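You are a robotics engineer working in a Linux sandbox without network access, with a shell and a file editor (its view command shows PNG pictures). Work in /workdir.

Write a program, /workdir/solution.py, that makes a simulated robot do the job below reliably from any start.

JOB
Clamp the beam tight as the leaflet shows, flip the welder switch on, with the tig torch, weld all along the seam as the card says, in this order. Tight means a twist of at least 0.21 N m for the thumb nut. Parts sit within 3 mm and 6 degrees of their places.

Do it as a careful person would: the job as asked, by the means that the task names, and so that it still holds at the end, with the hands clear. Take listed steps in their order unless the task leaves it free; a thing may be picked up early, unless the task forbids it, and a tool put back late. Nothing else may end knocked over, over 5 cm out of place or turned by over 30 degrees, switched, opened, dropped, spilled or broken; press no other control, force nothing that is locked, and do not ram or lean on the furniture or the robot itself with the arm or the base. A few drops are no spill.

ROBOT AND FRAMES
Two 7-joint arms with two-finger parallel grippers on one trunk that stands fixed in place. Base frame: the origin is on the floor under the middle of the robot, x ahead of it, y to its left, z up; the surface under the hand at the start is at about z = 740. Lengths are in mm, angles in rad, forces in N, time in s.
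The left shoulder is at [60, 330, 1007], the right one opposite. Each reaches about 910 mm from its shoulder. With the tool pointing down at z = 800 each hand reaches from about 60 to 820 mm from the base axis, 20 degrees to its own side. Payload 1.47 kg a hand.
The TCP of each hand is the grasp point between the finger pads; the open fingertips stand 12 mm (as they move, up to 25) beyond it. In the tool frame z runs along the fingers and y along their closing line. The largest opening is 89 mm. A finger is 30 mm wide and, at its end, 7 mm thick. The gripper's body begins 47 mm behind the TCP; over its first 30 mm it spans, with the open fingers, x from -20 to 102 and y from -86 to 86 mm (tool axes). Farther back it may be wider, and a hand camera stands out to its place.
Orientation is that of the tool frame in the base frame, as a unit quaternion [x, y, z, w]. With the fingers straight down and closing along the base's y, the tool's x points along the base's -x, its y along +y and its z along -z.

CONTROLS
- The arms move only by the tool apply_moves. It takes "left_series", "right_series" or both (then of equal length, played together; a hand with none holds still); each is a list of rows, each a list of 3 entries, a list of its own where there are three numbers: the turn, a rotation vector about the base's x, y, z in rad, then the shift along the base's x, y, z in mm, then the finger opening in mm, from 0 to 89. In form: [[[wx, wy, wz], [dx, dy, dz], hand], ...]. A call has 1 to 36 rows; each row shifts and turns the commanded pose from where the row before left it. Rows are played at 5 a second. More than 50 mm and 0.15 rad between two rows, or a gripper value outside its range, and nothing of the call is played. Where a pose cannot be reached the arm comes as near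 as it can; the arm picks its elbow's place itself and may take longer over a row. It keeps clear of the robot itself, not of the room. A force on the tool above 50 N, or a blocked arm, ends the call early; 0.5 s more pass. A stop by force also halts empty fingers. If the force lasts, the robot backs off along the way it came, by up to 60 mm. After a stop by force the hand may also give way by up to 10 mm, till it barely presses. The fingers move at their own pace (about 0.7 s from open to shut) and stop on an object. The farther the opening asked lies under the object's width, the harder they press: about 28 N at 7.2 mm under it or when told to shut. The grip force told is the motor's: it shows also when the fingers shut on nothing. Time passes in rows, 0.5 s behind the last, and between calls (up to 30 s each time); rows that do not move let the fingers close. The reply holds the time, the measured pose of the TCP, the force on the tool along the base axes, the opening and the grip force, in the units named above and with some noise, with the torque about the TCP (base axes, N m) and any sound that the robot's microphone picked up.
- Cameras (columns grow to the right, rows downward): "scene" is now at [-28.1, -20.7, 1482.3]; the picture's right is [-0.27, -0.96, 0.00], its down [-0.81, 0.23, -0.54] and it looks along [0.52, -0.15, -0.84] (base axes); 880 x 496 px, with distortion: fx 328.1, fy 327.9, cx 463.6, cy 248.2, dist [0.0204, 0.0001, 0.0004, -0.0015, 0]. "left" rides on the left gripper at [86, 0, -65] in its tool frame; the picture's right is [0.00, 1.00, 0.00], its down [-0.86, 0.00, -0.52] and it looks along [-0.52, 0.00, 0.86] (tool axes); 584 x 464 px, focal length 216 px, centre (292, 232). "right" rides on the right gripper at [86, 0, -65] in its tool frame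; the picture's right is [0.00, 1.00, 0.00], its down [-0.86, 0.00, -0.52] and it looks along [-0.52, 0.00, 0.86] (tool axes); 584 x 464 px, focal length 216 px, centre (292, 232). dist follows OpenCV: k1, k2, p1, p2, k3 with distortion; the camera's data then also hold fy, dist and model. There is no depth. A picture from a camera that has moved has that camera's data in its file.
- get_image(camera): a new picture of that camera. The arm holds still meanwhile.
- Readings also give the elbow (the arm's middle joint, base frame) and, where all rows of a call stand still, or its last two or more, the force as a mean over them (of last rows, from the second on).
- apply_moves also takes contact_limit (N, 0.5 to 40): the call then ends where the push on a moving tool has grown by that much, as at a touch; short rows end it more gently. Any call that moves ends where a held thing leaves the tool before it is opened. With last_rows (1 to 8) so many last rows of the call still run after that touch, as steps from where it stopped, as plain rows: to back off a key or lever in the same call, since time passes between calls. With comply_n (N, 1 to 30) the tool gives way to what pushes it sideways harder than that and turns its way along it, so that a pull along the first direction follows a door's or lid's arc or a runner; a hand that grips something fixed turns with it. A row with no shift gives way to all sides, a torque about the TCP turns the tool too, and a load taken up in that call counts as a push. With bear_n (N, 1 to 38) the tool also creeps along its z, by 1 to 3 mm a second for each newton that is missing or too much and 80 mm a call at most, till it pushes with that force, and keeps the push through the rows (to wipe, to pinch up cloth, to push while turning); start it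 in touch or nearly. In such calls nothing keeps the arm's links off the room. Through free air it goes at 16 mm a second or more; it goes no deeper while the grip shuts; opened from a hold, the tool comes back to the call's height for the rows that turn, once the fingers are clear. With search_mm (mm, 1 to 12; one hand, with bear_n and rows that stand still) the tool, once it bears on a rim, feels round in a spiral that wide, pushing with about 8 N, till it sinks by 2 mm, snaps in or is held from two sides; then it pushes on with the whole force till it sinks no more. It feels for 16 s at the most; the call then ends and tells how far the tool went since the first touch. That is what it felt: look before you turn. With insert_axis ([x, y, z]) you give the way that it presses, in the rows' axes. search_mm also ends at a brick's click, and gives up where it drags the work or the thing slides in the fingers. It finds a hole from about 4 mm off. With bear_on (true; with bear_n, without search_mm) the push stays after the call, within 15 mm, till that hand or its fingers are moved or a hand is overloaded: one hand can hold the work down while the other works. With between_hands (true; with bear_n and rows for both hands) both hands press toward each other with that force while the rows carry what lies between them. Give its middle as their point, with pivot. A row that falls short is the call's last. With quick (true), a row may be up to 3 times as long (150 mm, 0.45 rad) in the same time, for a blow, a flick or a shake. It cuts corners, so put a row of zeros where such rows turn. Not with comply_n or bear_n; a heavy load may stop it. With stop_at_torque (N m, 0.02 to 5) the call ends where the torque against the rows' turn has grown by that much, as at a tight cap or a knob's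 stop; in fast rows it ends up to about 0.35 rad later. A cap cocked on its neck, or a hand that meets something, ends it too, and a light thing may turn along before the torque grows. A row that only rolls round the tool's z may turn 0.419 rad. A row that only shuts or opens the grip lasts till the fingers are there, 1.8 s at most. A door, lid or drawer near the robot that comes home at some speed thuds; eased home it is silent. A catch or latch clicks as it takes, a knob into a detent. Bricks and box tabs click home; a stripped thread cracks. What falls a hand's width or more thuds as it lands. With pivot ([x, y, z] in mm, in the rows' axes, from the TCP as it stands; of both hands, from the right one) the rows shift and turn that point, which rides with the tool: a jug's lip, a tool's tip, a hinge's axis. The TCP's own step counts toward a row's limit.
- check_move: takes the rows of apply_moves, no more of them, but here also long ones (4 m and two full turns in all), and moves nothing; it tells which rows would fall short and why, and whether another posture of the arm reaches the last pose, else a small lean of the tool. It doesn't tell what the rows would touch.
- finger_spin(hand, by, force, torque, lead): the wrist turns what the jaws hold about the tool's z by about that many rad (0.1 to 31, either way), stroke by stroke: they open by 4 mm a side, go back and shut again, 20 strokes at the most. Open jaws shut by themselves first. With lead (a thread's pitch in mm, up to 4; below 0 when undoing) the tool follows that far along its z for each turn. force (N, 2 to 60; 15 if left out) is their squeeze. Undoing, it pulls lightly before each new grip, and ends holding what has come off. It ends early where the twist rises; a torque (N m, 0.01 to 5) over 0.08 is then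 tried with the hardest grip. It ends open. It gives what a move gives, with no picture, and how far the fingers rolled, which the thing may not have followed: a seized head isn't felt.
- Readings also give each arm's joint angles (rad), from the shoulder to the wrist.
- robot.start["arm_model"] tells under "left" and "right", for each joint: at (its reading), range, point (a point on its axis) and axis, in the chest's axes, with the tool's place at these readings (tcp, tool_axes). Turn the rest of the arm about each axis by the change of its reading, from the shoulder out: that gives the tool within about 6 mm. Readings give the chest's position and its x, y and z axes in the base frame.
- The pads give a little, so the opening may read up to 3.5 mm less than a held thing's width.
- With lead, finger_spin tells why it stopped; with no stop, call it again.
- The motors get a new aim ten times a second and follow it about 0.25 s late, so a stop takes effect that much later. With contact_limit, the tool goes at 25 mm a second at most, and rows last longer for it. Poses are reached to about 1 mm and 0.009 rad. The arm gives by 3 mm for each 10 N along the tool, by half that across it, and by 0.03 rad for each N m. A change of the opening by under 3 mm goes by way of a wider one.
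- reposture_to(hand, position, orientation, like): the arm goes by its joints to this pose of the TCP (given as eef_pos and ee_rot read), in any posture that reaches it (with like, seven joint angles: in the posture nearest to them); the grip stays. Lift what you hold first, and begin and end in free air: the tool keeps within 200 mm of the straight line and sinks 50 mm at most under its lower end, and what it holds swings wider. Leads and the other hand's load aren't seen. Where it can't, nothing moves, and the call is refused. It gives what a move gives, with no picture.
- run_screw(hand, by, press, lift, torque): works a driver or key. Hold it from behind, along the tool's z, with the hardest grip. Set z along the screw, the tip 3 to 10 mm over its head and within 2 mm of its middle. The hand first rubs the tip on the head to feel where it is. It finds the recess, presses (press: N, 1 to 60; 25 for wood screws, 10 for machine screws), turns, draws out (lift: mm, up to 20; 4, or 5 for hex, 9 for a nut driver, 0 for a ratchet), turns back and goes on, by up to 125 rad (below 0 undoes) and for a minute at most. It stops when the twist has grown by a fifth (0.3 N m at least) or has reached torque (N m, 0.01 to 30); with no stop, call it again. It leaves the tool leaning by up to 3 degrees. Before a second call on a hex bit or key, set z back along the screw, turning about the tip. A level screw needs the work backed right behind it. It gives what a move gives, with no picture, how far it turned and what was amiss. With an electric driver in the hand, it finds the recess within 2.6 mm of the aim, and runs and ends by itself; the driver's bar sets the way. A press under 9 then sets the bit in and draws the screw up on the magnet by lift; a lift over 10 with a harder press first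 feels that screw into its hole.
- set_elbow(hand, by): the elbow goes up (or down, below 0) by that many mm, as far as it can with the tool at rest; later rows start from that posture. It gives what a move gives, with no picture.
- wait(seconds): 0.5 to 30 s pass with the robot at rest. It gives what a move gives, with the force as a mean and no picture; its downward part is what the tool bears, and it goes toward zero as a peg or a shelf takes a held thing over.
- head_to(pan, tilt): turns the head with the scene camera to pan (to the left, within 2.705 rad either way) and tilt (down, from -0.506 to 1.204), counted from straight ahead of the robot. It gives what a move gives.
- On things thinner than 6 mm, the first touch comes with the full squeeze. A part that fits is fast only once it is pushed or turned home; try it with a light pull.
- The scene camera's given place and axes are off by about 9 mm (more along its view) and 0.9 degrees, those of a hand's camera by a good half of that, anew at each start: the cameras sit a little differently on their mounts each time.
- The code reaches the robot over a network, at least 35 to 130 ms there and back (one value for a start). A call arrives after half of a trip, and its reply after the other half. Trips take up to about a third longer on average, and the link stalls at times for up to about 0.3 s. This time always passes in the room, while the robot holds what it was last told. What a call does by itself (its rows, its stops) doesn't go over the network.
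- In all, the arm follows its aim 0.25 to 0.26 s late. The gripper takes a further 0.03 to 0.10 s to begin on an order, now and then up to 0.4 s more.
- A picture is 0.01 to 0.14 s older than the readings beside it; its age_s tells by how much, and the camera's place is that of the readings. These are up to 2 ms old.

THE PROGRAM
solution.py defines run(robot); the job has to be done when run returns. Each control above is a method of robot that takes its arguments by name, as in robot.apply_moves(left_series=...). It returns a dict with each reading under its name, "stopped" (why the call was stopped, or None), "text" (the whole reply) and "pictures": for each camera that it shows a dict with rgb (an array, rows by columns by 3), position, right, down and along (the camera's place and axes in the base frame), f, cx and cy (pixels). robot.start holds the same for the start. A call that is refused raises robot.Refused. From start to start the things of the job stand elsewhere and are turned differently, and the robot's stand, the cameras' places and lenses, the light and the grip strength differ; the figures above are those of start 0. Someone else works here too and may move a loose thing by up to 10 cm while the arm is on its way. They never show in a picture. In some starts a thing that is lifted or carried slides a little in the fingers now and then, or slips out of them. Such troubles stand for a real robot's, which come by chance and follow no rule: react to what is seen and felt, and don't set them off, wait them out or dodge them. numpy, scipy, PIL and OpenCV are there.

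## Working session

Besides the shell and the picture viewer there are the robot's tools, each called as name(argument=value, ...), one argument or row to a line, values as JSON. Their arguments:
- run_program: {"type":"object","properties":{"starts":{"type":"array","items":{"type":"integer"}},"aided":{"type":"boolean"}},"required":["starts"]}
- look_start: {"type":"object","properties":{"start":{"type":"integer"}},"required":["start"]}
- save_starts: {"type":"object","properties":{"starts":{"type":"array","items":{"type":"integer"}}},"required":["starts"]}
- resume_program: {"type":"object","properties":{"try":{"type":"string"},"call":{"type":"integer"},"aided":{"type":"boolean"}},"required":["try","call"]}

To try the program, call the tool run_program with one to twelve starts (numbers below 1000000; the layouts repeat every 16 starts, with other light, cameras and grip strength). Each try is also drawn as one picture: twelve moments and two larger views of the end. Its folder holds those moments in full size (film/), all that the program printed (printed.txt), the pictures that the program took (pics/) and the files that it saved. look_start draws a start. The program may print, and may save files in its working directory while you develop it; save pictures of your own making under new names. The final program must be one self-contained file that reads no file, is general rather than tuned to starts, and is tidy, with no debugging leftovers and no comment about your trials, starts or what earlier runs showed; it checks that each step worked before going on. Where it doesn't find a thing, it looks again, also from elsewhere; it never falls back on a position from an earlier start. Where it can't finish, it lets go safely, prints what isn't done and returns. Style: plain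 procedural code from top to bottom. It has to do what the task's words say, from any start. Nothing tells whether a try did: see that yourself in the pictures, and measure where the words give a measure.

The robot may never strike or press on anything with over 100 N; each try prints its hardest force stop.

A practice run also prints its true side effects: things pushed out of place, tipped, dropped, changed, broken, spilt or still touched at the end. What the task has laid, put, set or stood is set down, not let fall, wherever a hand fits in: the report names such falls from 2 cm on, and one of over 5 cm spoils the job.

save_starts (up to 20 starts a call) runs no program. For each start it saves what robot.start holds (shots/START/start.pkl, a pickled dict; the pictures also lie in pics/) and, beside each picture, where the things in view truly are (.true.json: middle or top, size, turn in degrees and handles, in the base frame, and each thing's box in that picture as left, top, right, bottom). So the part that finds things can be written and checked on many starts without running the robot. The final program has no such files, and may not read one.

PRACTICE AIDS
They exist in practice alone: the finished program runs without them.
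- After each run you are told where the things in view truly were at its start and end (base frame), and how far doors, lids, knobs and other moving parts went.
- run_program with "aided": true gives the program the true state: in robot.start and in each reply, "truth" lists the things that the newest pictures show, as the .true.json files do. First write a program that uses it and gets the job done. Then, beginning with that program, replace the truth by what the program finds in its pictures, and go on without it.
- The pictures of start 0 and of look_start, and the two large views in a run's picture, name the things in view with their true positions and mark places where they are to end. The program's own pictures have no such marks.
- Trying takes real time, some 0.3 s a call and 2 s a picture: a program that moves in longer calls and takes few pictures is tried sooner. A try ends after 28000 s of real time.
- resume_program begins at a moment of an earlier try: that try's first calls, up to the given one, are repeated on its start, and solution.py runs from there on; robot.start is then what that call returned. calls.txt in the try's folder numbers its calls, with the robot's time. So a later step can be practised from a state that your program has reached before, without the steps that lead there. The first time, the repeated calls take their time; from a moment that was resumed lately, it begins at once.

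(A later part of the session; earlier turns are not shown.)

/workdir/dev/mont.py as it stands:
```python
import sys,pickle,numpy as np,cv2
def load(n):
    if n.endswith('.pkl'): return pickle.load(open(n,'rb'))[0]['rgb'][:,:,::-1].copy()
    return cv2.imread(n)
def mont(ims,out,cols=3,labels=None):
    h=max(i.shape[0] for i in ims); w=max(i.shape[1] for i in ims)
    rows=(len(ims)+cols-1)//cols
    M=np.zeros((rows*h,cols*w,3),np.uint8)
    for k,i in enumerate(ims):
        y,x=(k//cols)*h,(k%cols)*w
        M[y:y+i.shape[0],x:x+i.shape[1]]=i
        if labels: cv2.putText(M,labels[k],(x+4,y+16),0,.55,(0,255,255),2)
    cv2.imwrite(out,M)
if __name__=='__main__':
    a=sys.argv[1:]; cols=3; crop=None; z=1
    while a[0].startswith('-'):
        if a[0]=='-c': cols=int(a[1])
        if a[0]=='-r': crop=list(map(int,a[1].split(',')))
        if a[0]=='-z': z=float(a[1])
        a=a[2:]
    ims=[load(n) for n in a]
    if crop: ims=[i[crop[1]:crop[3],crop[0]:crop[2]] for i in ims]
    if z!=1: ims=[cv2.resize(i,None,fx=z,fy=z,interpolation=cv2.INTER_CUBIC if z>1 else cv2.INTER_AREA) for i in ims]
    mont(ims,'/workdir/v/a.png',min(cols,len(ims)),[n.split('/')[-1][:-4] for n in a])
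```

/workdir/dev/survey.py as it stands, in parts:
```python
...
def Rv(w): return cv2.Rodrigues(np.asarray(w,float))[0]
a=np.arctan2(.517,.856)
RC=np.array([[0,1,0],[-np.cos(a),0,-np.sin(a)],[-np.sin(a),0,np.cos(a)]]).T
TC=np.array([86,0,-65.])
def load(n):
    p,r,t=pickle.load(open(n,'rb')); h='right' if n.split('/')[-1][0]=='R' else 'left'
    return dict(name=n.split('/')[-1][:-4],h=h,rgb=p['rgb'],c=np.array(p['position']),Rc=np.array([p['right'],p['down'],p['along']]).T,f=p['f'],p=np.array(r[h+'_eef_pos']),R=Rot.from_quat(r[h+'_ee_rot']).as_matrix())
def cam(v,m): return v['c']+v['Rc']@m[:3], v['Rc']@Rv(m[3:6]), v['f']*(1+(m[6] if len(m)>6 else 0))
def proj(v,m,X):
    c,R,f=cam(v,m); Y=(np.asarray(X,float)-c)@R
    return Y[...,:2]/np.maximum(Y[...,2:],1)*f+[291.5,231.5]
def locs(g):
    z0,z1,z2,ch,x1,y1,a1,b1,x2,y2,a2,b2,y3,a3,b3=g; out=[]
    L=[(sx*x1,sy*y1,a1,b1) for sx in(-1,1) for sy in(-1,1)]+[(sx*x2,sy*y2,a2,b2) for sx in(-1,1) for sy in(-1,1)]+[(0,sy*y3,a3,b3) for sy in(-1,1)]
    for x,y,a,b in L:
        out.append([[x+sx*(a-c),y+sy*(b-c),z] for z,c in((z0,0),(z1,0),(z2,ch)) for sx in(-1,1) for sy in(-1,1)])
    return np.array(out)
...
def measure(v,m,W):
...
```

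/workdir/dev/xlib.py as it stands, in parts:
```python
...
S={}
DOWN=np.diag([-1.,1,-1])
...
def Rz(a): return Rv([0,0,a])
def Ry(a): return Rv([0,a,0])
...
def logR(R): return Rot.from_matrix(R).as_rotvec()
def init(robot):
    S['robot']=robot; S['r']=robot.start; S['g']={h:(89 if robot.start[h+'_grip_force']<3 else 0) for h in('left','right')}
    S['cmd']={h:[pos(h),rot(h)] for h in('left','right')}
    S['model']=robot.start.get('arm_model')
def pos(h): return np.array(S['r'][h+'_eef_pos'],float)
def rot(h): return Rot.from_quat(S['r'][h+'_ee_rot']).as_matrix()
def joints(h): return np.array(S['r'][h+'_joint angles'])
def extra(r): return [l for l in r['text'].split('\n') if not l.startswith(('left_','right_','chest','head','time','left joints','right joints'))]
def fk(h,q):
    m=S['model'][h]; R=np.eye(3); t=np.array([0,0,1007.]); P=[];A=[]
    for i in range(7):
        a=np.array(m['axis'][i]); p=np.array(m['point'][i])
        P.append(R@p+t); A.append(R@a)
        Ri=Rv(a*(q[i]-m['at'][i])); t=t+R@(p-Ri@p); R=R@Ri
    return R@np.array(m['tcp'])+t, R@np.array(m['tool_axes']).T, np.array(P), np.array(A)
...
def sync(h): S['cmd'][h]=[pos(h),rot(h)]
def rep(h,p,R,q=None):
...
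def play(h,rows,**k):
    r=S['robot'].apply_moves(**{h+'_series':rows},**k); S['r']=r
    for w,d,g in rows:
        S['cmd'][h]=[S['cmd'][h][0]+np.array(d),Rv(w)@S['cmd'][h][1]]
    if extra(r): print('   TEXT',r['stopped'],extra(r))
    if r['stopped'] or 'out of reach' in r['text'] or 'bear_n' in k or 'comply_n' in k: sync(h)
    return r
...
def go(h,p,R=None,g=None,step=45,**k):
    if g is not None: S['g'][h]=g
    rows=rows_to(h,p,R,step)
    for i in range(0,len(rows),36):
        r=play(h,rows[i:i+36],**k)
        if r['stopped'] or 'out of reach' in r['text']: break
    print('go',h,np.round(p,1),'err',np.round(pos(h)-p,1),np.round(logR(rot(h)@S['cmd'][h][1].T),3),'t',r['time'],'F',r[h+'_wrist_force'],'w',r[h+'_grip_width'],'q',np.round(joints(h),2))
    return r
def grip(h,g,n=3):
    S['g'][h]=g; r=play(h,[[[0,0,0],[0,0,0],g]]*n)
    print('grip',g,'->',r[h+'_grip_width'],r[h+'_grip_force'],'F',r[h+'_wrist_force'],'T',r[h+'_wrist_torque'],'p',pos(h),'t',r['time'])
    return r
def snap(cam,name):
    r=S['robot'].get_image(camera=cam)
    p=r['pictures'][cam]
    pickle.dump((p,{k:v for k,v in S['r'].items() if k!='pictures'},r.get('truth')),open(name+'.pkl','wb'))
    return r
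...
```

View /workdir/v/a.png

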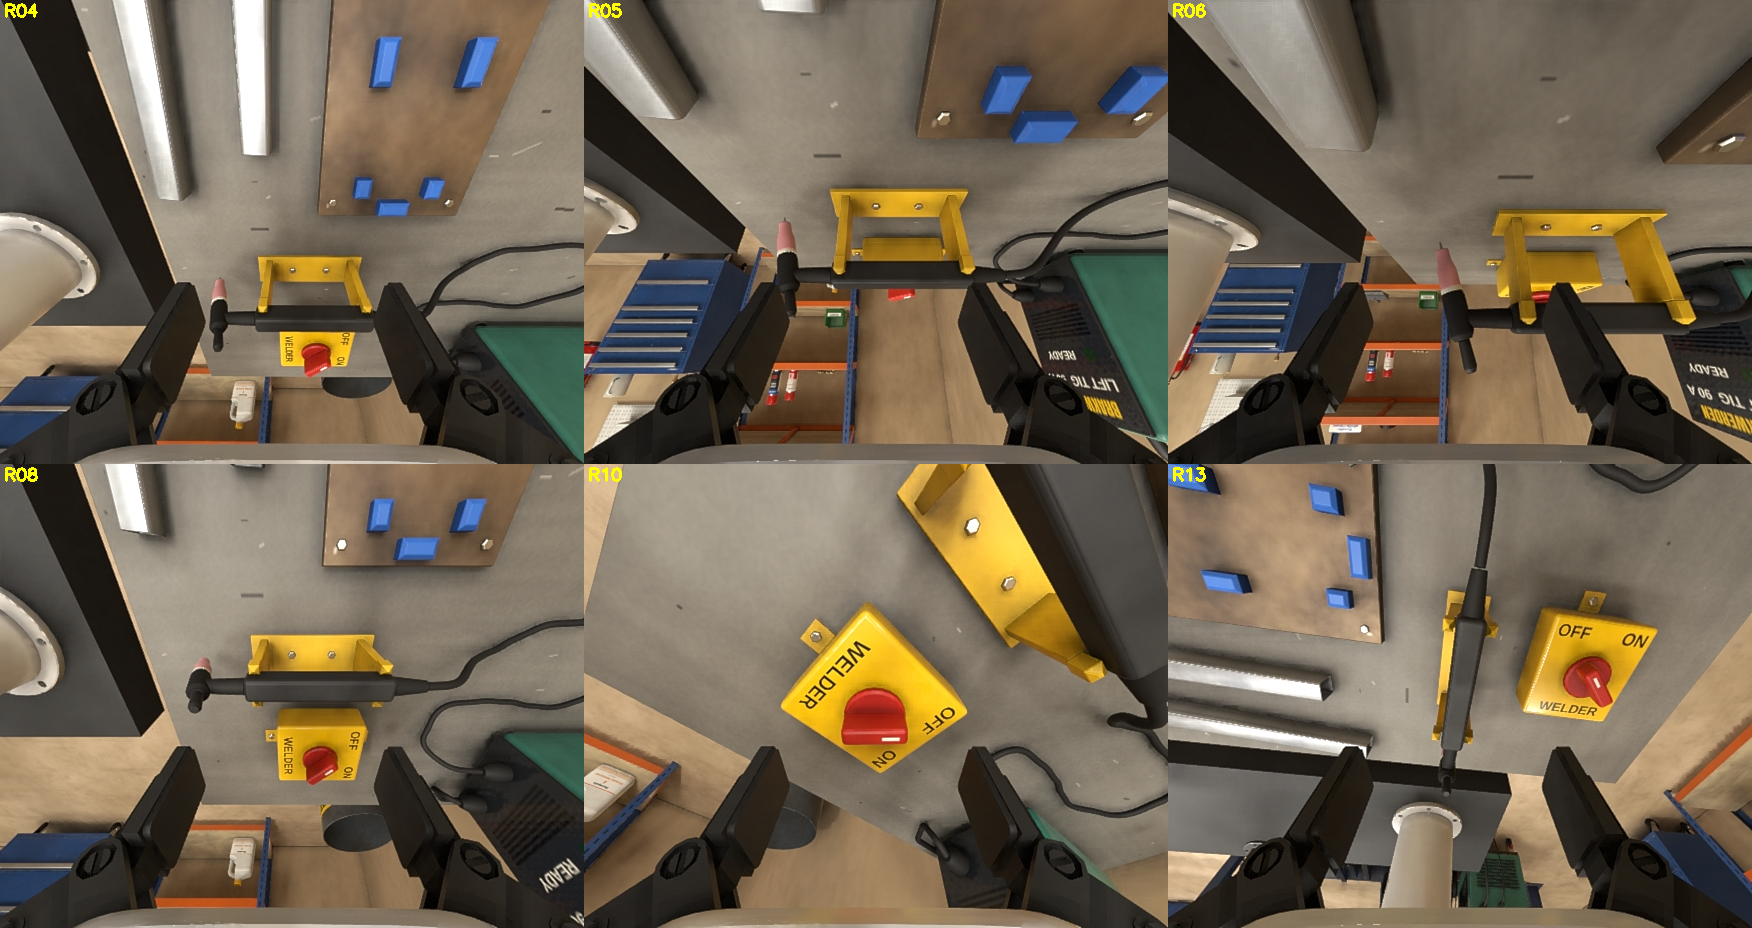

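```bash
cd /workdir; cat > dev/survey2.py <<'E'
import sys; sys.path.insert(0,'dev')
from survey import *
import xlib
np.set_printoptions(precision=3,suppress=True,linewidth=200)
xlib.S['model']=pickle.load(open('shots/6/start.pkl','rb'))['arm_model']
names=sorted(glob.glob('runs/003_start6/[LR]??.pkl'))
vs=[load(n) for n in names]
x=np.load('dev/cal6.npy'); J=np.array([465,-20,740.])
def world(x): return locs(x[17:32])@Rv([0,0,x[16]]).T+J+[x[14],x[15],0]
W=world(x)
for v,n in zip(vs,names):
    m=x[:7] if v['h']=='left' else x[7:14]
    r=pickle.load(open(n,'rb'))[1]
    t,Rt,_,_=xlib.fk(v['h'],np.array(r[v['h']+'_joint angles']))
    o=measure(v,m,W)
    Rh=v['Rc']@RC.T; ph=v['c']-Rh@TC
    s=''
    if len(o)>100:
        def res(d):
            v2=dict(v); v2['c']=v['c']+d[:3]
            uv=proj(v2,m,W); k,i,j=o[:,:3].astype(int).T
            dd=uv[k,j]-uv[k,i]; n=np.c_[dd[:,1],-dd[:,0]]/np.linalg.norm(dd,axis=1)[:,None]
            return ((o[:,3:]-uv[k,i])*n).sum(1)-x[32]
        f=least_squares(res,np.zeros(3),loss='soft_l1',f_scale=.3); s=(np.round(f.x,2),round(np.median(abs(f.fun)),2))
    print(v['name'],'cam-tcp',np.round(ph-v['p'],2),np.round(1e3*Rot.from_matrix(Rh@v['R'].T).as_rotvec(),1),'fk-tcp',np.round(t-v['p'],1),'img',s)
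E
python3 dev/survey2.py | cut -c1-170; cd runs/003_start6; python3 - <<'E'
import sys; sys.path.insert(0,'/workdir/dev')
from mont import *
def c(n,x,y,r,z): return cv2.resize(load(n+'.pkl')[max(0,y-r):y+r,x-r:x+r],None,fx=z,fy=z,interpolation=cv2.INTER_CUBIC)
mont([c('L12',222,240,50,5),c('L15',310,260,50,5),c('L19',286,50,50,5),c('L10',290,180,50,5),c('L27',290,258,50,5),c('R06',280,275,50,5)],'/workdir/v/a.png')
E
```

```text
L00 cam-tcp [-0.07 -0.21 -0.05] [ 1.2 -1.8  0.2] fk-tcp [0.  0.  0.2] img (array([-0.09, -0.47, -0.47]), np.float64(0.41))
L01 cam-tcp [ 0.12 -0.31  0.05] [ 1.1 -1.7 -1.8] fk-tcp [-0.1 -0.1  0.2] img (array([ 0.12,  0.02, -0.03]), np.float64(0.18))
L02 cam-tcp [ 0.11 -0.09 -0.36] [ 1.  -1.6 -1.5] fk-tcp [0.4 0.3 0.1] img (array([ 0.25, -0.21, -0.18]), np.float64(0.16))
L03 cam-tcp [ 0.4  -0.29 -0.19] [ 0.9 -1.8 -0.5] fk-tcp [-0.4 -0.5 -0.4] img (array([-0.18, -0.02,  0.01]), np.float64(0.12))
L04 cam-tcp [ 0.37 -0.37 -0.09] [ 0.4 -2.   0.2] fk-tcp [0.2 0.5 0.1] img (array([ 0.15,  0.01, -0.12]), np.float64(0.15))
L05 cam-tcp [ 0.4  -0.57 -0.19] [ 0.4 -2.1 -0.2] fk-tcp [-0.8 -0.2 -0.7] img (array([-0.07,  0.25, -0.44]), np.float64(0.21))
L06 cam-tcp [ 0.67 -0.32 -0.19] [-0.2 -0.8  0.9] fk-tcp [-0.2 -0.3 -0.2] img (array([0.18, 0.01, 0.22]), np.float64(0.17))
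L07 cam-tcp [ 0.72 -0.18 -0.15] [ 0.4 -1.8 -0.6] fk-tcp [0.2 0.  0.3] img (array([0.09, 0.13, 0.18]), np.float64(0.2))
L08 cam-tcp [ 0.81 -0.22 -0.35] [ 0.1 -1.9 -0.4] fk-tcp [-0.4 -0.3 -0.2] img (array([-0.26,  0.04,  0.18]), np.float64(0.19))
L09 cam-tcp [ 0.63 -0.36 -0.26] [-0.1 -2.  -1.1] fk-tcp [ 0.1 -0.6  0.7] img (array([-0.18, -0.08,  0.15]), np.float64(0.25))
L10 cam-tcp [ 0.81  0.12 -0.14] [ 0.2 -1.7 -0.7] fk-tcp [-0.4 -0.3  0.2] img (array([-0.13, -0.17,  0.24]), np.float64(0.18))
L11 cam-tcp [ 0.69 -0.66 -0.17] [ 1.4 -0.8 -0. ] fk-tcp [ 0.   0.1 -0. ] img (array([0.02, 0.27, 0.39]), np.float64(0.16))
L12 cam-tcp [ 0.39 -0.3   0.13] [ 1.5 -2.5 -1.4] fk-tcp [-0.4  0.4 -0.2] img 
L13 cam-tcp [ 0.54 -0.69  0.15] [ 1.7 -2.1 -1.1] fk-tcp [-0.3  0.  -0.1] img (array([-0.1 ,  0.15, -0.34]), np.float64(0.24))
L14 cam-tcp [ 0.18 -0.44  0.14] [ 1.2 -1.7 -2.1] fk-tcp [0.2 0.  0.8] img (array([-0.09,  0.01, -0.03]), np.float64(0.17))
L15 cam-tcp [ 0.33 -0.43 -0.46] [ 1.8 -1.   0.1] fk-tcp [ 0.5  0.7 -0.8] img 
L16 cam-tcp [ 0.76 -0.51 -0.24] [ 1.5 -1.9 -0.6] fk-tcp [-0.5  0.  -0.8] img (array([-0.2 ,  0.13,  0.02]), np.float64(0.25))
L17 cam-tcp [ 0.32 -0.38 -0.29] [ 0.5 -1.9  0.1] fk-tcp [ 0.3  0.7 -0.7] img (array([-0.11, -0.01, -0.02]), np.float64(0.13))
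L18 cam-tcp [ 0.15 -0.1   0.03] [ 0.1 -1.9  0.1] fk-tcp [ 0.2  0.9 -0.6] img (array([-0.12, -0.03, -0.19]), np.float64(0.18))
L19 cam-tcp [ 0.25 -0.02 -0.08] [-0.1 -1.7  0.1] fk-tcp [-0.  -0.5  0. ] img (array([-0.04, -0.04,  0.06]), np.float64(0.24))
L20 cam-tcp [ 0.25  0.07 -0.06] [-0.2 -1.9 -0. ] fk-tcp [-0.2 -0.1  0.1] img (array([-0.45, -0.2 , -0.2 ]), np.float64(0.35))
L21 cam-tcp [-0.04 -0.39 -0.26] [ 2.  -1.9  0.2] fk-tcp [-0.5 -0.  -0.6] img (array([0.06, 0.3 , 0.02]), np.float64(0.39))
L22 cam-tcp [ 0.17 -0.11  0.05] [-0.2 -2.1  0.2] fk-tcp [-0.1 -0.3  0.7] img (array([-0.17,  0.18, -0.09]), np.float64(0.19))
L23 cam-tcp [ 0.14 -0.2   0.03] [-0.1 -1.8  0.3] fk-tcp [ 0.7  0.7 -0. ] img (array([-0.02,  0.16, -0.38]), np.float64(0.45))
L24 cam-tcp [ 0.22 -0.12 -0.1 ] [ 0.2 -1.4 -0.2] fk-tcp [ 0.   0.5 -0.1] img (array([-0.02, -0.25,  0.22]), np.float64(0.28))
L25 cam-tcp [ 0.06 -0.42 -0.43] [ 3.  -1.6 -0.7] fk-tcp [-0.2 -0.6 -0.5] img (array([0.13, 0.03, 0.14]), np.float64(0.18))
L26 cam-tcp [ 0.79 -0.28 -0.65] [-0.  -2.6 -0.7] fk-tcp [-0.3  0.4 -0.3] img 
L27 cam-tcp [ 0.52 -0.29 -0.15] [ 0.6 -1.3 -1.4] fk-tcp [-0.1 -0.1 -0. ] img 
L28 cam-tcp [ 0.53 -0.2  -0.1 ] [ 1.5 -0.5 -0.9] fk-tcp [-0.5  0.8 -0.3] img 
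R00 cam-tcp [-0.31  0.65 -0.6 ] [ 2.1 -1.9 -2.5] fk-tcp [0.1 0.3 0.3] img (array([-0.2 , -0.46,  0.32]), np.float64(0.29))
R01 cam-tcp [-0.99  0.27 -1.34] [ 1.3 -1.1 -0.2] fk-tcp [ 0.1 -0.5 -0.3] img (array([ 0.44, -0.65, -0.2 ]), np.float64(0.19))
R02 cam-tcp [-0.18  0.47 -1.02] [ 1.1 -0.9 -2.8] fk-tcp [0.3 0.  0.2] img (array([ 0.12, -0.08, -0.07]), np.float64(0.22))
R03 cam-tcp [-0.22  0.45 -1.21] [ 1.7 -2.5  0.3] fk-tcp [-0.3  0.1 -0.3] img (array([0.87, 0.1 , 0.25]), np.float64(0.18))
R04 cam-tcp [-0.17  1.1  -0.55] [ 1.6 -5.3  2.1] fk-tcp [0.7 0.4 0.6] img (array([ 0.16, -0.23, -0.23]), np.float64(0.25))
R05 cam-tcp [-0.57  0.99 -0.67] [-1.  -0.7  0.8] fk-tcp [ 0.2 -0.2  0.3] img (array([-0.3 ,  0.2 ,  0.19]), np.float64(0.2))
R06 cam-tcp [-0.23  0.54 -1.05] [ 2.1 -0.5 -0.4] fk-tcp [-0.4 -0.2 -0.5] img 
R07 cam-tcp [-0.26  0.79 -0.95] [ 2.8 -2.3 -1.2] fk-tcp [0.1 0.4 0.1] img 
R08 cam-tcp [-0.82  0.56 -0.67] [ 2.7 -2.9  0.4] fk-tcp [-0.2 -0.  -0.1] img (array([ 0.4 ,  0.07, -0.56]), np.float64(0.26))
R09 cam-tcp [-0.3   0.33 -1.2 ] [-0.7 -2.4 -0.5] fk-tcp [-0.5  0.1 -0.4] img 
R10 cam-tcp [-0.39  0.59 -0.57] [ 1.9 -1.4 -1.6] fk-tcp [0.2 0.1 0.1] img 
R11 cam-tcp [-0.51  0.42 -0.64] [ 1.4 -0.4 -0.3] fk-tcp [-0.1 -0.2  0.4] img 
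R12 cam-tcp [-0.22  0.62 -0.22] [ 1.1 -0.4 -1.4] fk-tcp [-0.3  0.5 -0.2] img 
R13 cam-tcp [ 0.18  0.47 -0.92] [ 0.7 -1.9  0.6] fk-tcp [ 0.1 -0.1  0. ] img (array([ 0.14,  0.57, -1.54]), np.float64(0.17))
```

View /workdir/v/a.png

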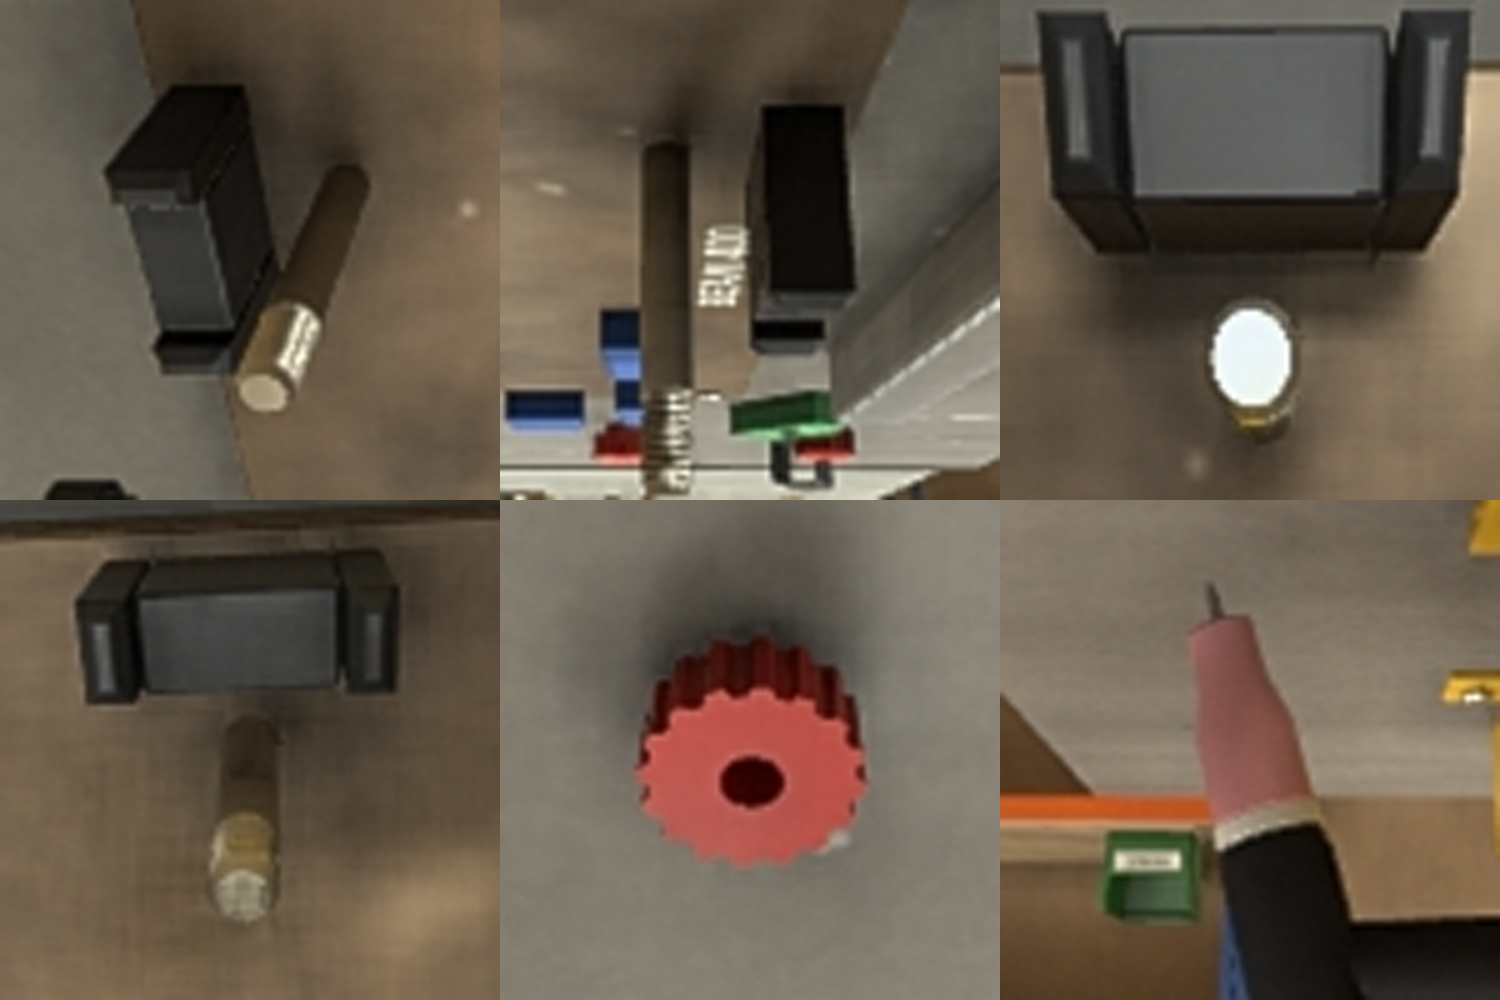

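```bash
cd /workdir; cat > dev/tri.py <<'E'
import sys; sys.path.insert(0,'/workdir/dev')
from survey import *
np.set_printoptions(precision=1,suppress=True,linewidth=200)
x=np.load('/workdir/dev/cal6.npy'); J=np.array([465+x[14],-20+x[15],740.])
def V(n): return load(f'/workdir/runs/003_start6/{n}.pkl')
def M(n): return x[:7] if n[0]!='R' else x[7:14]
def ray(n,u):
    c,R,f=cam(V(n),M(n)); d=R@[(u[0]-291.5)/f,(u[1]-231.5)/f,1]; return c-J,d/np.linalg.norm(d)
def on(n,u,z,ax=2):
    c,d=ray(n,u); return c+d*(z-c[ax])/d[ax]
def tri(*obs):
    A=np.zeros((3,3));b=np.zeros(3)
    for n,u in obs:
        c,d=ray(n,u); P=np.eye(3)-np.outer(d,d); A+=P; b+=P@c
    return np.linalg.solve(A,b)
def Z(o,X,Y,z=5): return (o[0]+(X+.5)/z-.5,o[1]+(Y+.5)/z-.5)
if __name__=='__main__':
    a,b,c=(172,190),(236,0),(240,130)
    print('far stud',tri(('L12',Z(a,263,392)),('L10',Z(c,242,395))))
    print('near stud',on('L19',Z(b,252,358),65),on('L19',Z(b,205,358),64),on('L19',Z(b,299,358),64),on('L19',Z(b,212,358),65))
    for p in [(125,35),(387,31),(382,195),(132,196)]: print('heel',on('L19',Z(b,*p),37))
    for p in [(140,98),(337,88),(337,186),(146,192)]: print('heel far',on('L10',Z(c,*p),37))
    for p in [(65,40),(85,158),(425,155),(448,38),(40,12),(468,12),(105,12),(402,12)]: print('cheek',on('L19',Z(b,*p),43))
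    print('heel base',on('L19',Z(b,98,250),12),on('L19',Z(b,425,250),12))
    d=(260,210)
    for p in [(265,105),(843-500,105),(355,292),(268,292),(340,305),(280,305)]: print('cheek side',on('L15',Z(d,*p),-18.8,1))
    print('thread start',on('L15',Z(d,168,392),-4,1))
    e=(230,225)
    for nm,p in dict(tip=(210,82),cupend=(222,125),cupL=(190,133),cupR=(254,118),shL=(196,232),shR=(292,212),ringL=(215,325),ringR=(315,298)).items(): print(nm,on('R06',Z(e,*p),-325,1))
    print('tip tri',tri(('R06',Z(e,210,82)),('R05',(200.5,216.5))))
    for nm,p in dict(captop=(208,316),head=(207,275),hf=(241,263),hf2=(241,288),hb=(391,262),hb2=(391,288),tail=(420,275)).items(): print(nm,on('R05',p,-325,1),on('R05',p,-315,1))
    for p in [(248,212),(247,236),(394,212),(395,236)]: print('handle',on('R08',p,86))
    print('knob',[on('R10',(p[0]-584,p[1]-464),62) for p in [(843,735),(906,735),(906,743),(843,743)]],[on('R10',(p[0]-584,p[1]-464),42) for p in [(846,712),(903,712)]])
    print('knob mark',tri(('R10',(891-584,739-464)),('R13',(1597-1168,684-464)),('R08',(323,768-464))))
    f=(240,208)
    print('nut',[on('L27',Z(f,*p),17) for p in [(252,281),(220,281),(284,281),(136,272),(368,278),(252,187),(252,367)]])
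    print('strap',[on('L28',(p[0]-1168,p[1]-1392),14) for p in [(1502,1469),(1531,1510),(1461,1576),(1431,1547),(1479,1528.5),(1470,1528.5),(1488,1528.5)]])
E
python3 dev/tri.py; cd runs/003_start6;  python3 ../../dev/mont.py -c 4 -r 140,180,440,464 -z 1.4 G60.pkl G30.pkl G24.pkl G00.pkl
```

```text
far stud [42.2  0.1 65.1]
near stud [-41.9  -0.   65. ] [-42.   -3.7  64. ] [-42.    3.7  64. ] [-41.9  -3.1  65. ]
heel [-67.2 -11.5  37. ]
heel [-67.3  11.6  37. ]
heel [-56.4  11.7  37. ]
heel [-56.4 -11.6  37. ]
heel far [67.5 11.3 37. ]
heel far [ 67.6 -11.7  37. ]
heel far [ 56.3 -11.6  37. ]
heel far [56.6 11.7 37. ]
cheek [-65.3 -15.9  43. ]
cheek [-57.9 -15.   43. ]
cheek [-58.   14.9  43. ]
cheek [-65.4  16.3  43. ]
cheek [-67.  -17.8  43. ]
cheek [-66.9  17.9  43. ]
cheek [-67.  -12.4  43. ]
cheek [-66.9  12.4  43. ]
heel base [-56.2 -18.5  12. ] [-56.1  18.5  12. ]
cheek side [-56.7 -18.8  12.3]
cheek side [-68.1 -18.8  12.3]
cheek side [-67.9 -18.8  40.2]
cheek side [-56.1 -18.8  40.3]
cheek side [-65.8 -18.8  42. ]
cheek side [-57.7 -18.8  42.1]
thread start [-42.6  -4.   51.2]
tip [-185.5 -325.    18.7]
cupend [-183.3 -325.    26. ]
cupL [-188.3 -325.    27.4]
cupR [-178.3 -325.    24.8]
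shL [-186.7 -325.    43.2]
shR [-172.1 -325.    40.1]
ringL [-183.2 -325.    57.1]
ringR [-168.6 -325.    53.1]
tip tri [-185.3 -323.1   19.4]
captop [-161.2 -325.   108.3] [-157.5 -315.   109.9]
head [-168.3 -325.    76.4] [-164.2 -315.    79.8]
hf [-141.5 -325.    65.9] [-138.9 -315.    69.9]
hf2 [-138.9 -325.    87.2] [-136.5 -315.    90. ]
hb [ -14.  -325.    65.2] [ -18.9 -315.    69.3]
hb2 [ -19.2 -325.    87.4] [ -23.8 -315.    90.2]
tail [   7.1 -325.    76.7] [   1.  -315.    80.1]
handle [-129.  -311.5   86. ]
handle [-131.9 -331.5   86. ]
handle [ -25.7 -311.7   86. ]
handle [ -20.2 -331.7   86. ]
knob [array([ -76.8, -454.7,   62. ]), array([ -49. , -427.9,   62. ]), array([ -44.1, -432.4,   62. ]), array([ -72.6, -459.8,   62. ])] [array([ -79.2, -452.7,   42. ]), array([ -51.1, -425.7,   42. ])]
knob mark [ -61.3 -432.    68. ]
nut [array([-22.2, 397. ,  17. ]), array([-18. , 396.7,  17. ]), array([-26.3, 397.3,  17. ]), array([ -7.3, 394.5,  17. ]), array([-37.2, 397.6,  17. ]), array([-23.3, 382.1,  17. ]), array([-21. , 412.3,  17. ])]
strap [array([ 66.5, 287.5,  14. ]), array([ 48.5, 302.1,  14. ]), array([ 79. , 340.2,  14. ]), array([ 97.2, 325.9,  14. ]), array([ 72.8, 313.7,  14. ]), array([ 77.5, 314.2,  14. ]), array([ 68.2, 313.1,  14. ])]
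```

View /workdir/v/a.png

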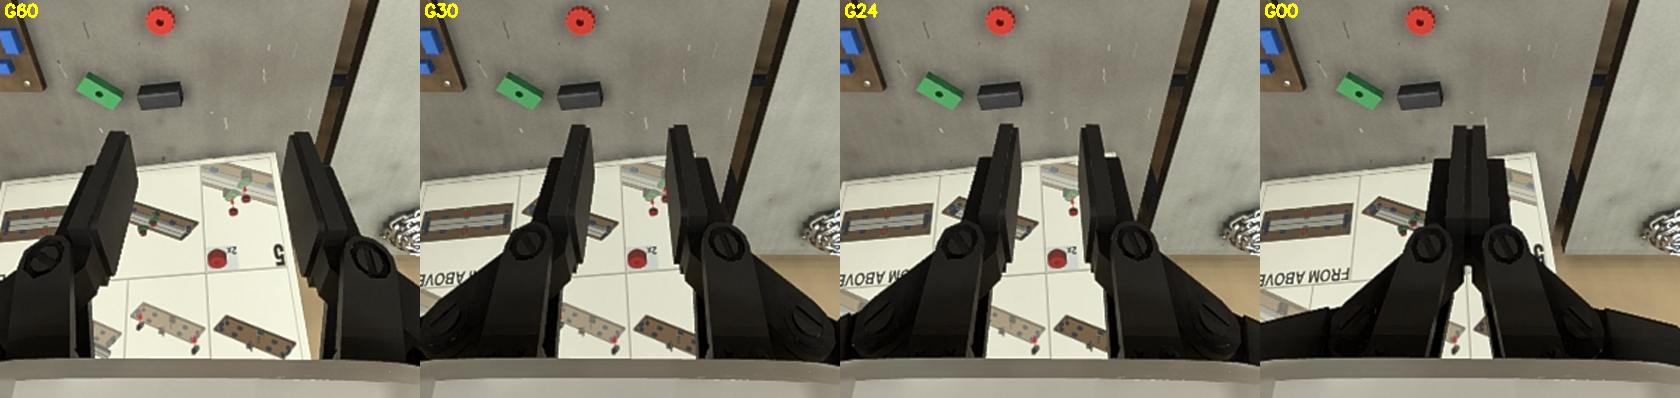

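```bash
cd /workdir; cat >> dev/xlib.py <<'E'
def ext(w): return 12+55*(math.cos(math.asin((w/2-9)/55))-math.cos(.70))
def fine(h,p,R,tol=.3):
    for i in range(4):
        e=np.array(p)-pos(h); w=logR(R@rot(h).T)
        if np.linalg.norm(e[:2])<tol and abs(e[2])<2*tol and np.linalg.norm(w)<.004: break
        play(h,[[list(w),list(e),S['g'][h]]])
    print('  fine',i,np.round(pos(h)-p,1),np.round(logR(R@rot(h).T),3))
def ft(h,s=0.5):
    r=S['robot'].wait(seconds=s); S['r']=r
    print('  F',r[h+'_wrist_force'],'T',r[h+'_wrist_torque'],'w',r[h+'_grip_width'],pos(h),extra(r))
def tr(name,near=None):
    for t in S['r']['truth']:
        if t['name']==name and (near is None or np.linalg.norm(np.array(t['centre'])[:2]-near[:2])<60): print('  TRUTH',{k:v for k,v in t.items() if k not in('size','box')})
def tool(yaw,pit=0): return Rz(yaw)@Ry(pit)@DOWN
def near(a,b): return a+np.pi*round((b-a)/np.pi)
E
cat dev/xlib.py > solution.py; cat >> solution.py <<'E'
def run(robot):
    init(robot)
    J=np.array([465,-20,740.]); h='left'; U=np.array([0,0,1.]); pi=np.pi
    rep('right',[300,-600,1100],tool(-2.5))
    def pick(name,xy,yaw,tipz,w,tag,lift=60):
        R=tool(yaw); p=np.array([*xy,740+tipz+ext(w)])
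        rep(h,p+110*U,R); go(h,p+45*U,R,g=w+24); snap(h,'L'+tag+'_hover')
        go(h,p,R,step=15); fine(h,p,R,.5); ft(h); grip(h,0,1); snap(h,'L'+tag+'_held')
        go(h,p+lift*U,R,step=20); ft(h); tr(name,p)
    for i,(xy,a,s) in enumerate([((541,369),-83,1),((345,442),108,-1)]):
        pick('run-off piece',xy,near(np.radians(a),pi),13.5,25,f'ro{i}',80)
        p=J+[0,s*211.5,12+13.5+ext(25)]; R=tool(pi)
        go(h,p+68*U,R); go(h,p+20*U,R); fine(h,p+20*U,R); snap(h,f'Lro{i}_over')
        play(h,[[[0,0,0],[0,0,-3],0]]*8,contact_limit=4); ft(h); tr('run-off piece',p)
        play(h,[[[0,0,0],[0,0,1.5],0]]); ft(h)
        play(h,[[[0,0,0],[0,s*.7,0],0]]*8,contact_limit=3); ft(h); tr('run-off piece',p)
        grip(h,36,1); go(h,p+70*U,R); snap(h,f'Lro{i}_done'); tr('run-off piece',p)
    for i,(xy,a,s) in enumerate([((344,-2),-93,1),((271,-44),-96,-1)]):
        yaw=near(np.radians(a),pi/2); off=22*np.array([np.cos(yaw),np.sin(yaw)])
        pick('long box tube',xy+off,yaw,14,25,f'tu{i}',85)
        p=J+[s*12.8,22,12+14+ext(25)]; R=tool(pi/2)
        go(h,p+73*U,R,step=30); go(h,p+32*U,R); fine(h,p+32*U,R); snap(h,f'Ltu{i}_over'); ft(h); tr('long box tube',p)
        play(h,[[[0,0,0],[0,0,-2],0]]*18,contact_limit=4); ft(h); tr('long box tube',p)
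        grip(h,32,1); go(h,p+70*U,R); snap(h,f'Ltu{i}_done'); tr('long box tube',p)
    go(h,J+[0,0,200],tool(pi),g=89); snap(h,'Ltubes')
    for i,(xy,a,s) in enumerate([((538,294),-39+90,1),((368,301),137+90,-1)]):
        yaw=near(np.radians(a),pi); off=s*5*np.array([np.cos(yaw),np.sin(yaw)])
        pick('clamp strap',xy+off,yaw,3,24,f'st{i}',85)
        p=J+[s*37,0,37+3+ext(24)]; R=tool(pi)
        go(h,p+48*U,R); go(h,p+33*U,R); fine(h,p+33*U,R); snap(h,f'Lst{i}_over'); tr('clamp strap',p)
        play(h,[[[0,0,0],[0,0,-2],0]]*18,contact_limit=4); ft(h); tr('clamp strap',p)
        if pos(h)[2]>p[2]+20:
            play(h,[[[0,0,0],[0,0,0],0]]*5,bear_n=8,search_mm=4); ft(h); tr('clamp strap',p)
        grip(h,34,1); go(h,p+70*U,R); snap(h,f'Lst{i}_done'); tr('clamp strap',p)
    for i,(xy,s) in enumerate([((443,377),1),((344,365),-1)]):
        pick('thumb nut',xy,pi/2,4,29,f'nu{i}',85)
        p=J+[s*42,0,65+4+ext(29)]; R=tool(pi)
        go(h,p+20*U,R); go(h,p+5*U,R); fine(h,p+5*U,R); snap(h,f'Lnu{i}_over'); tr('thumb nut',p)
        play(h,[[[0,0,0],[0,0,-1],0]]*18,contact_limit=4); ft(h); tr('thumb nut',p)
        if pos(h)[2]>p[2]-1:
            play(h,[[[0,0,0],[0,0,0],0]]*5,bear_n=8,search_mm=4); ft(h); tr('thumb nut',p)
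        for k in range(1):
            r=robot.finger_spin(hand=h,by=12.5,lead=1.25,torque=.3); S['r']=r; sync(h); S['g'][h]=r[h+'_grip_width']
            print('SPIN',r['time'],pos(h),r['stopped'],extra(r),joints(h),r[h+'_grip_width']); tr('thumb nut',p); snap(h,f'Lnu{i}_spun')
        go(h,p+70*U,None); snap(h,f'Lnu{i}_done'); tr('thumb nut',p)
E
```

```text
(no output)
```

run_program(
  starts=[6],
  aided=true,
)

```text
start 6: the program ran to its end; ended at 302 s after 207 calls; force stops 0; side effects: none; picture: runs/004_start6/film.png
truly, at the start (base frame, mm): long box tube middle [271.0, -44.0, 752.0], turned -96.0 degrees; run-off piece middle [541.0, 369.0, 752.0], turned -83.0 degrees; clamp strap middle [368.0, 301.0, 747.0], turned 137.0 degrees; long box tube middle [344.0, -2.0, 752.0], turned -93.0 degrees; run-off piece middle [345.0, 442.0, 752.0], turned 108.0 degrees; clamp strap middle [538.0, 294.0, 747.0], turned -39.0 degrees; thumb nut middle [344.0, 365.0, 748.0], turned -80.0 degrees; thumb nut middle [443.0, 377.0, 748.0], turned 73.0 degrees; welder switch middle [400.0, -460.0, 791.0], turned to 0.0 degrees (shut 0.0, open 90.0); tig torch middle [374.0, -345.0, 804.0], turned 0.0 degrees; beam jig middle [465.0, -20.0, 772.0], turned -90.0 degrees
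truly, at the end (base frame, mm): long box tube middle [452.0, -19.0, 764.0], turned -90.0 degrees; run-off piece middle [464.0, 194.0, 764.0], turned 0.0 degrees; clamp strap middle [423.0, -20.0, 784.0], turned 90.0 degrees; long box tube middle [478.0, -21.0, 764.0], turned -90.0 degrees; run-off piece middle [466.0, -234.0, 764.0], turned -180.0 degrees; clamp strap middle [507.0, -20.0, 784.0], turned -89.0 degrees; thumb nut middle [423.0, -20.0, 805.0], turned 18.0 degrees; thumb nut middle [507.0, -20.0, 804.0], turned 169.0 degrees; welder switch middle [400.0, -460.0, 791.0], turned to 0.0 degrees (shut 0.0, open 90.0); tig torch middle [374.0, -345.0, 804.0], turned 0.0 degrees; beam jig middle [465.0, -20.0, 772.0], turned -90.0 degrees; weld card middle [789.0, -80.0, 847.0], turned -90.0 degrees; tig lead middle [625.0, -376.0, 755.0]
truly, parts that move: welder switch turns from 0 (shut) to 90 (open) degrees: 0 at the start, 0 to 0 on the way, 0 at the end
001 -0.004  0.003] t 242.9 like [-0.12 -0.53  0.    2.8   0.    0.87 -1.69] got [-0.13 -0.53  0.01  2.8   0.01  0.87 -1.7 ] []
go left [344.  365.  813.7] err [ 0.6 -1.1  0.2] [-0.    -0.003  0.001] t 243.9 F [0.6, 0.0, 0.1] w 52.9 q [-0.12 -0.33  0.    2.88  0.    0.59 -1.69]
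go left [344.  365.  768.7] err [ 0.1 -0.4  0.1] [-0.    -0.003  0.001] t 245.2 F [1.0, -0.1, -1.2] w 52.9 q [-0.12 -0.14 -0.    2.9   0.    0.38 -1.69]
  fine 0 [ 0.1 -0.4  0.1] [ 0.     0.003 -0.001]
  F [-0.7, 0.0, 0.2] T [0.0, 0.0, -0.01] w 52.9 [344.1 364.8 768.9] []
grip 0 -> 28.0 28.0 F [0.2, 0.1, -0.1] T [0.0, 0.0, -0.01] p [344.1 364.8 768.8] t 247.3
go left [344.  365.  853.7] err [-0.2 -0.1  0.1] [-0.001 -0.001  0.001] t 249.0 F [-0.5, 0.4, -0.7] w 28.0 q [-0.11 -0.47 -0.01  2.84 -0.    0.77 -1.69]
  F [-0.8, 0.4, 0.3] T [-0.01, 0.02, -0.02] w 28.0 [343.9 364.9 853.5] []
  TRUTH {'name': 'thumb nut', 'centre': [344.0, 365.0, 833.0], 'yaw': -80.0, 'tilt': 0, 'foot_top_z': [825.0, 842.0]}
go left [423.  -20.  853.7] err [ 0.4  0.4 -0.3] [-0.006 -0.    -0.002] t 253.2 F [-0.1, 0.5, 0.3] w 28.0 q [ 0.15  0.31  0.64  2.06 -0.25  0.84  0.94]
go left [423.  -20.  838.7] err [ 0.5 -0.2  0.8] [-0.006 -0.    -0.002] t 254.1 F [-0.4, -0.4, 0.7] w 28.0 q [ 0.17  0.34  0.63  2.07 -0.27  0.8   0.96]
  fine 3 [ 0.3 -0.3 -1.4] [-0.004  0.     0.002]
  TRUTH {'name': 'thumb nut', 'centre': [423.0, -20.0, 817.0], 'yaw': 10.0, 'tilt': 0, 'foot_top_z': [809.0, 826.0]}
   TEXT stopped in row 9 (left hand): the force on the tool changed by as much as was asked; the commanded pose now lies on the row's line, as far along as the tool got ["stopped in row 9 (left hand): the force on the tool changed by as much as was asked; the commanded pose now lies on the row's line, as far along as the tool got"]
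  F [0.5, 1.3, -0.4] T [-0.02, 0.03, 0.01] w 28.0 [423.5 -20.4 832.2] []
  TRUTH {'name': 'thumb nut', 'centre': [424.0, -20.0, 812.0], 'yaw': 10.0, 'tilt': 0, 'foot_top_z': [803.0, 821.0]}
SPIN 300.8 [423.  -19.8 829.9] None ['fingers rolled: 12.497', 'strokes: 5'] [-0.079  0.456  0.901  2.073 -0.497  0.824 -1.963] 42.2
  TRUTH {'name': 'thumb nut', 'centre': [423.0, -20.0, 805.0], 'yaw': 18.0, 'tilt': 0, 'foot_top_z': [797.0, 814.0]}
go left [423.  -20.  903.7] err [-0.7  0.  -0.1] [-0.002  0.002  0.002] t 301.9 F [0.6, -0.2, -0.2] w 42.2 q [-0.18  0.31  1.02  2.01 -0.33  0.98 -2.07]
  TRUTH {'name': 'thumb nut', 'centre': [423.0, -20.0, 805.0], 'yaw': 18.0, 'tilt': 0, 'foot_top_z': [797.0, 814.0]}
```

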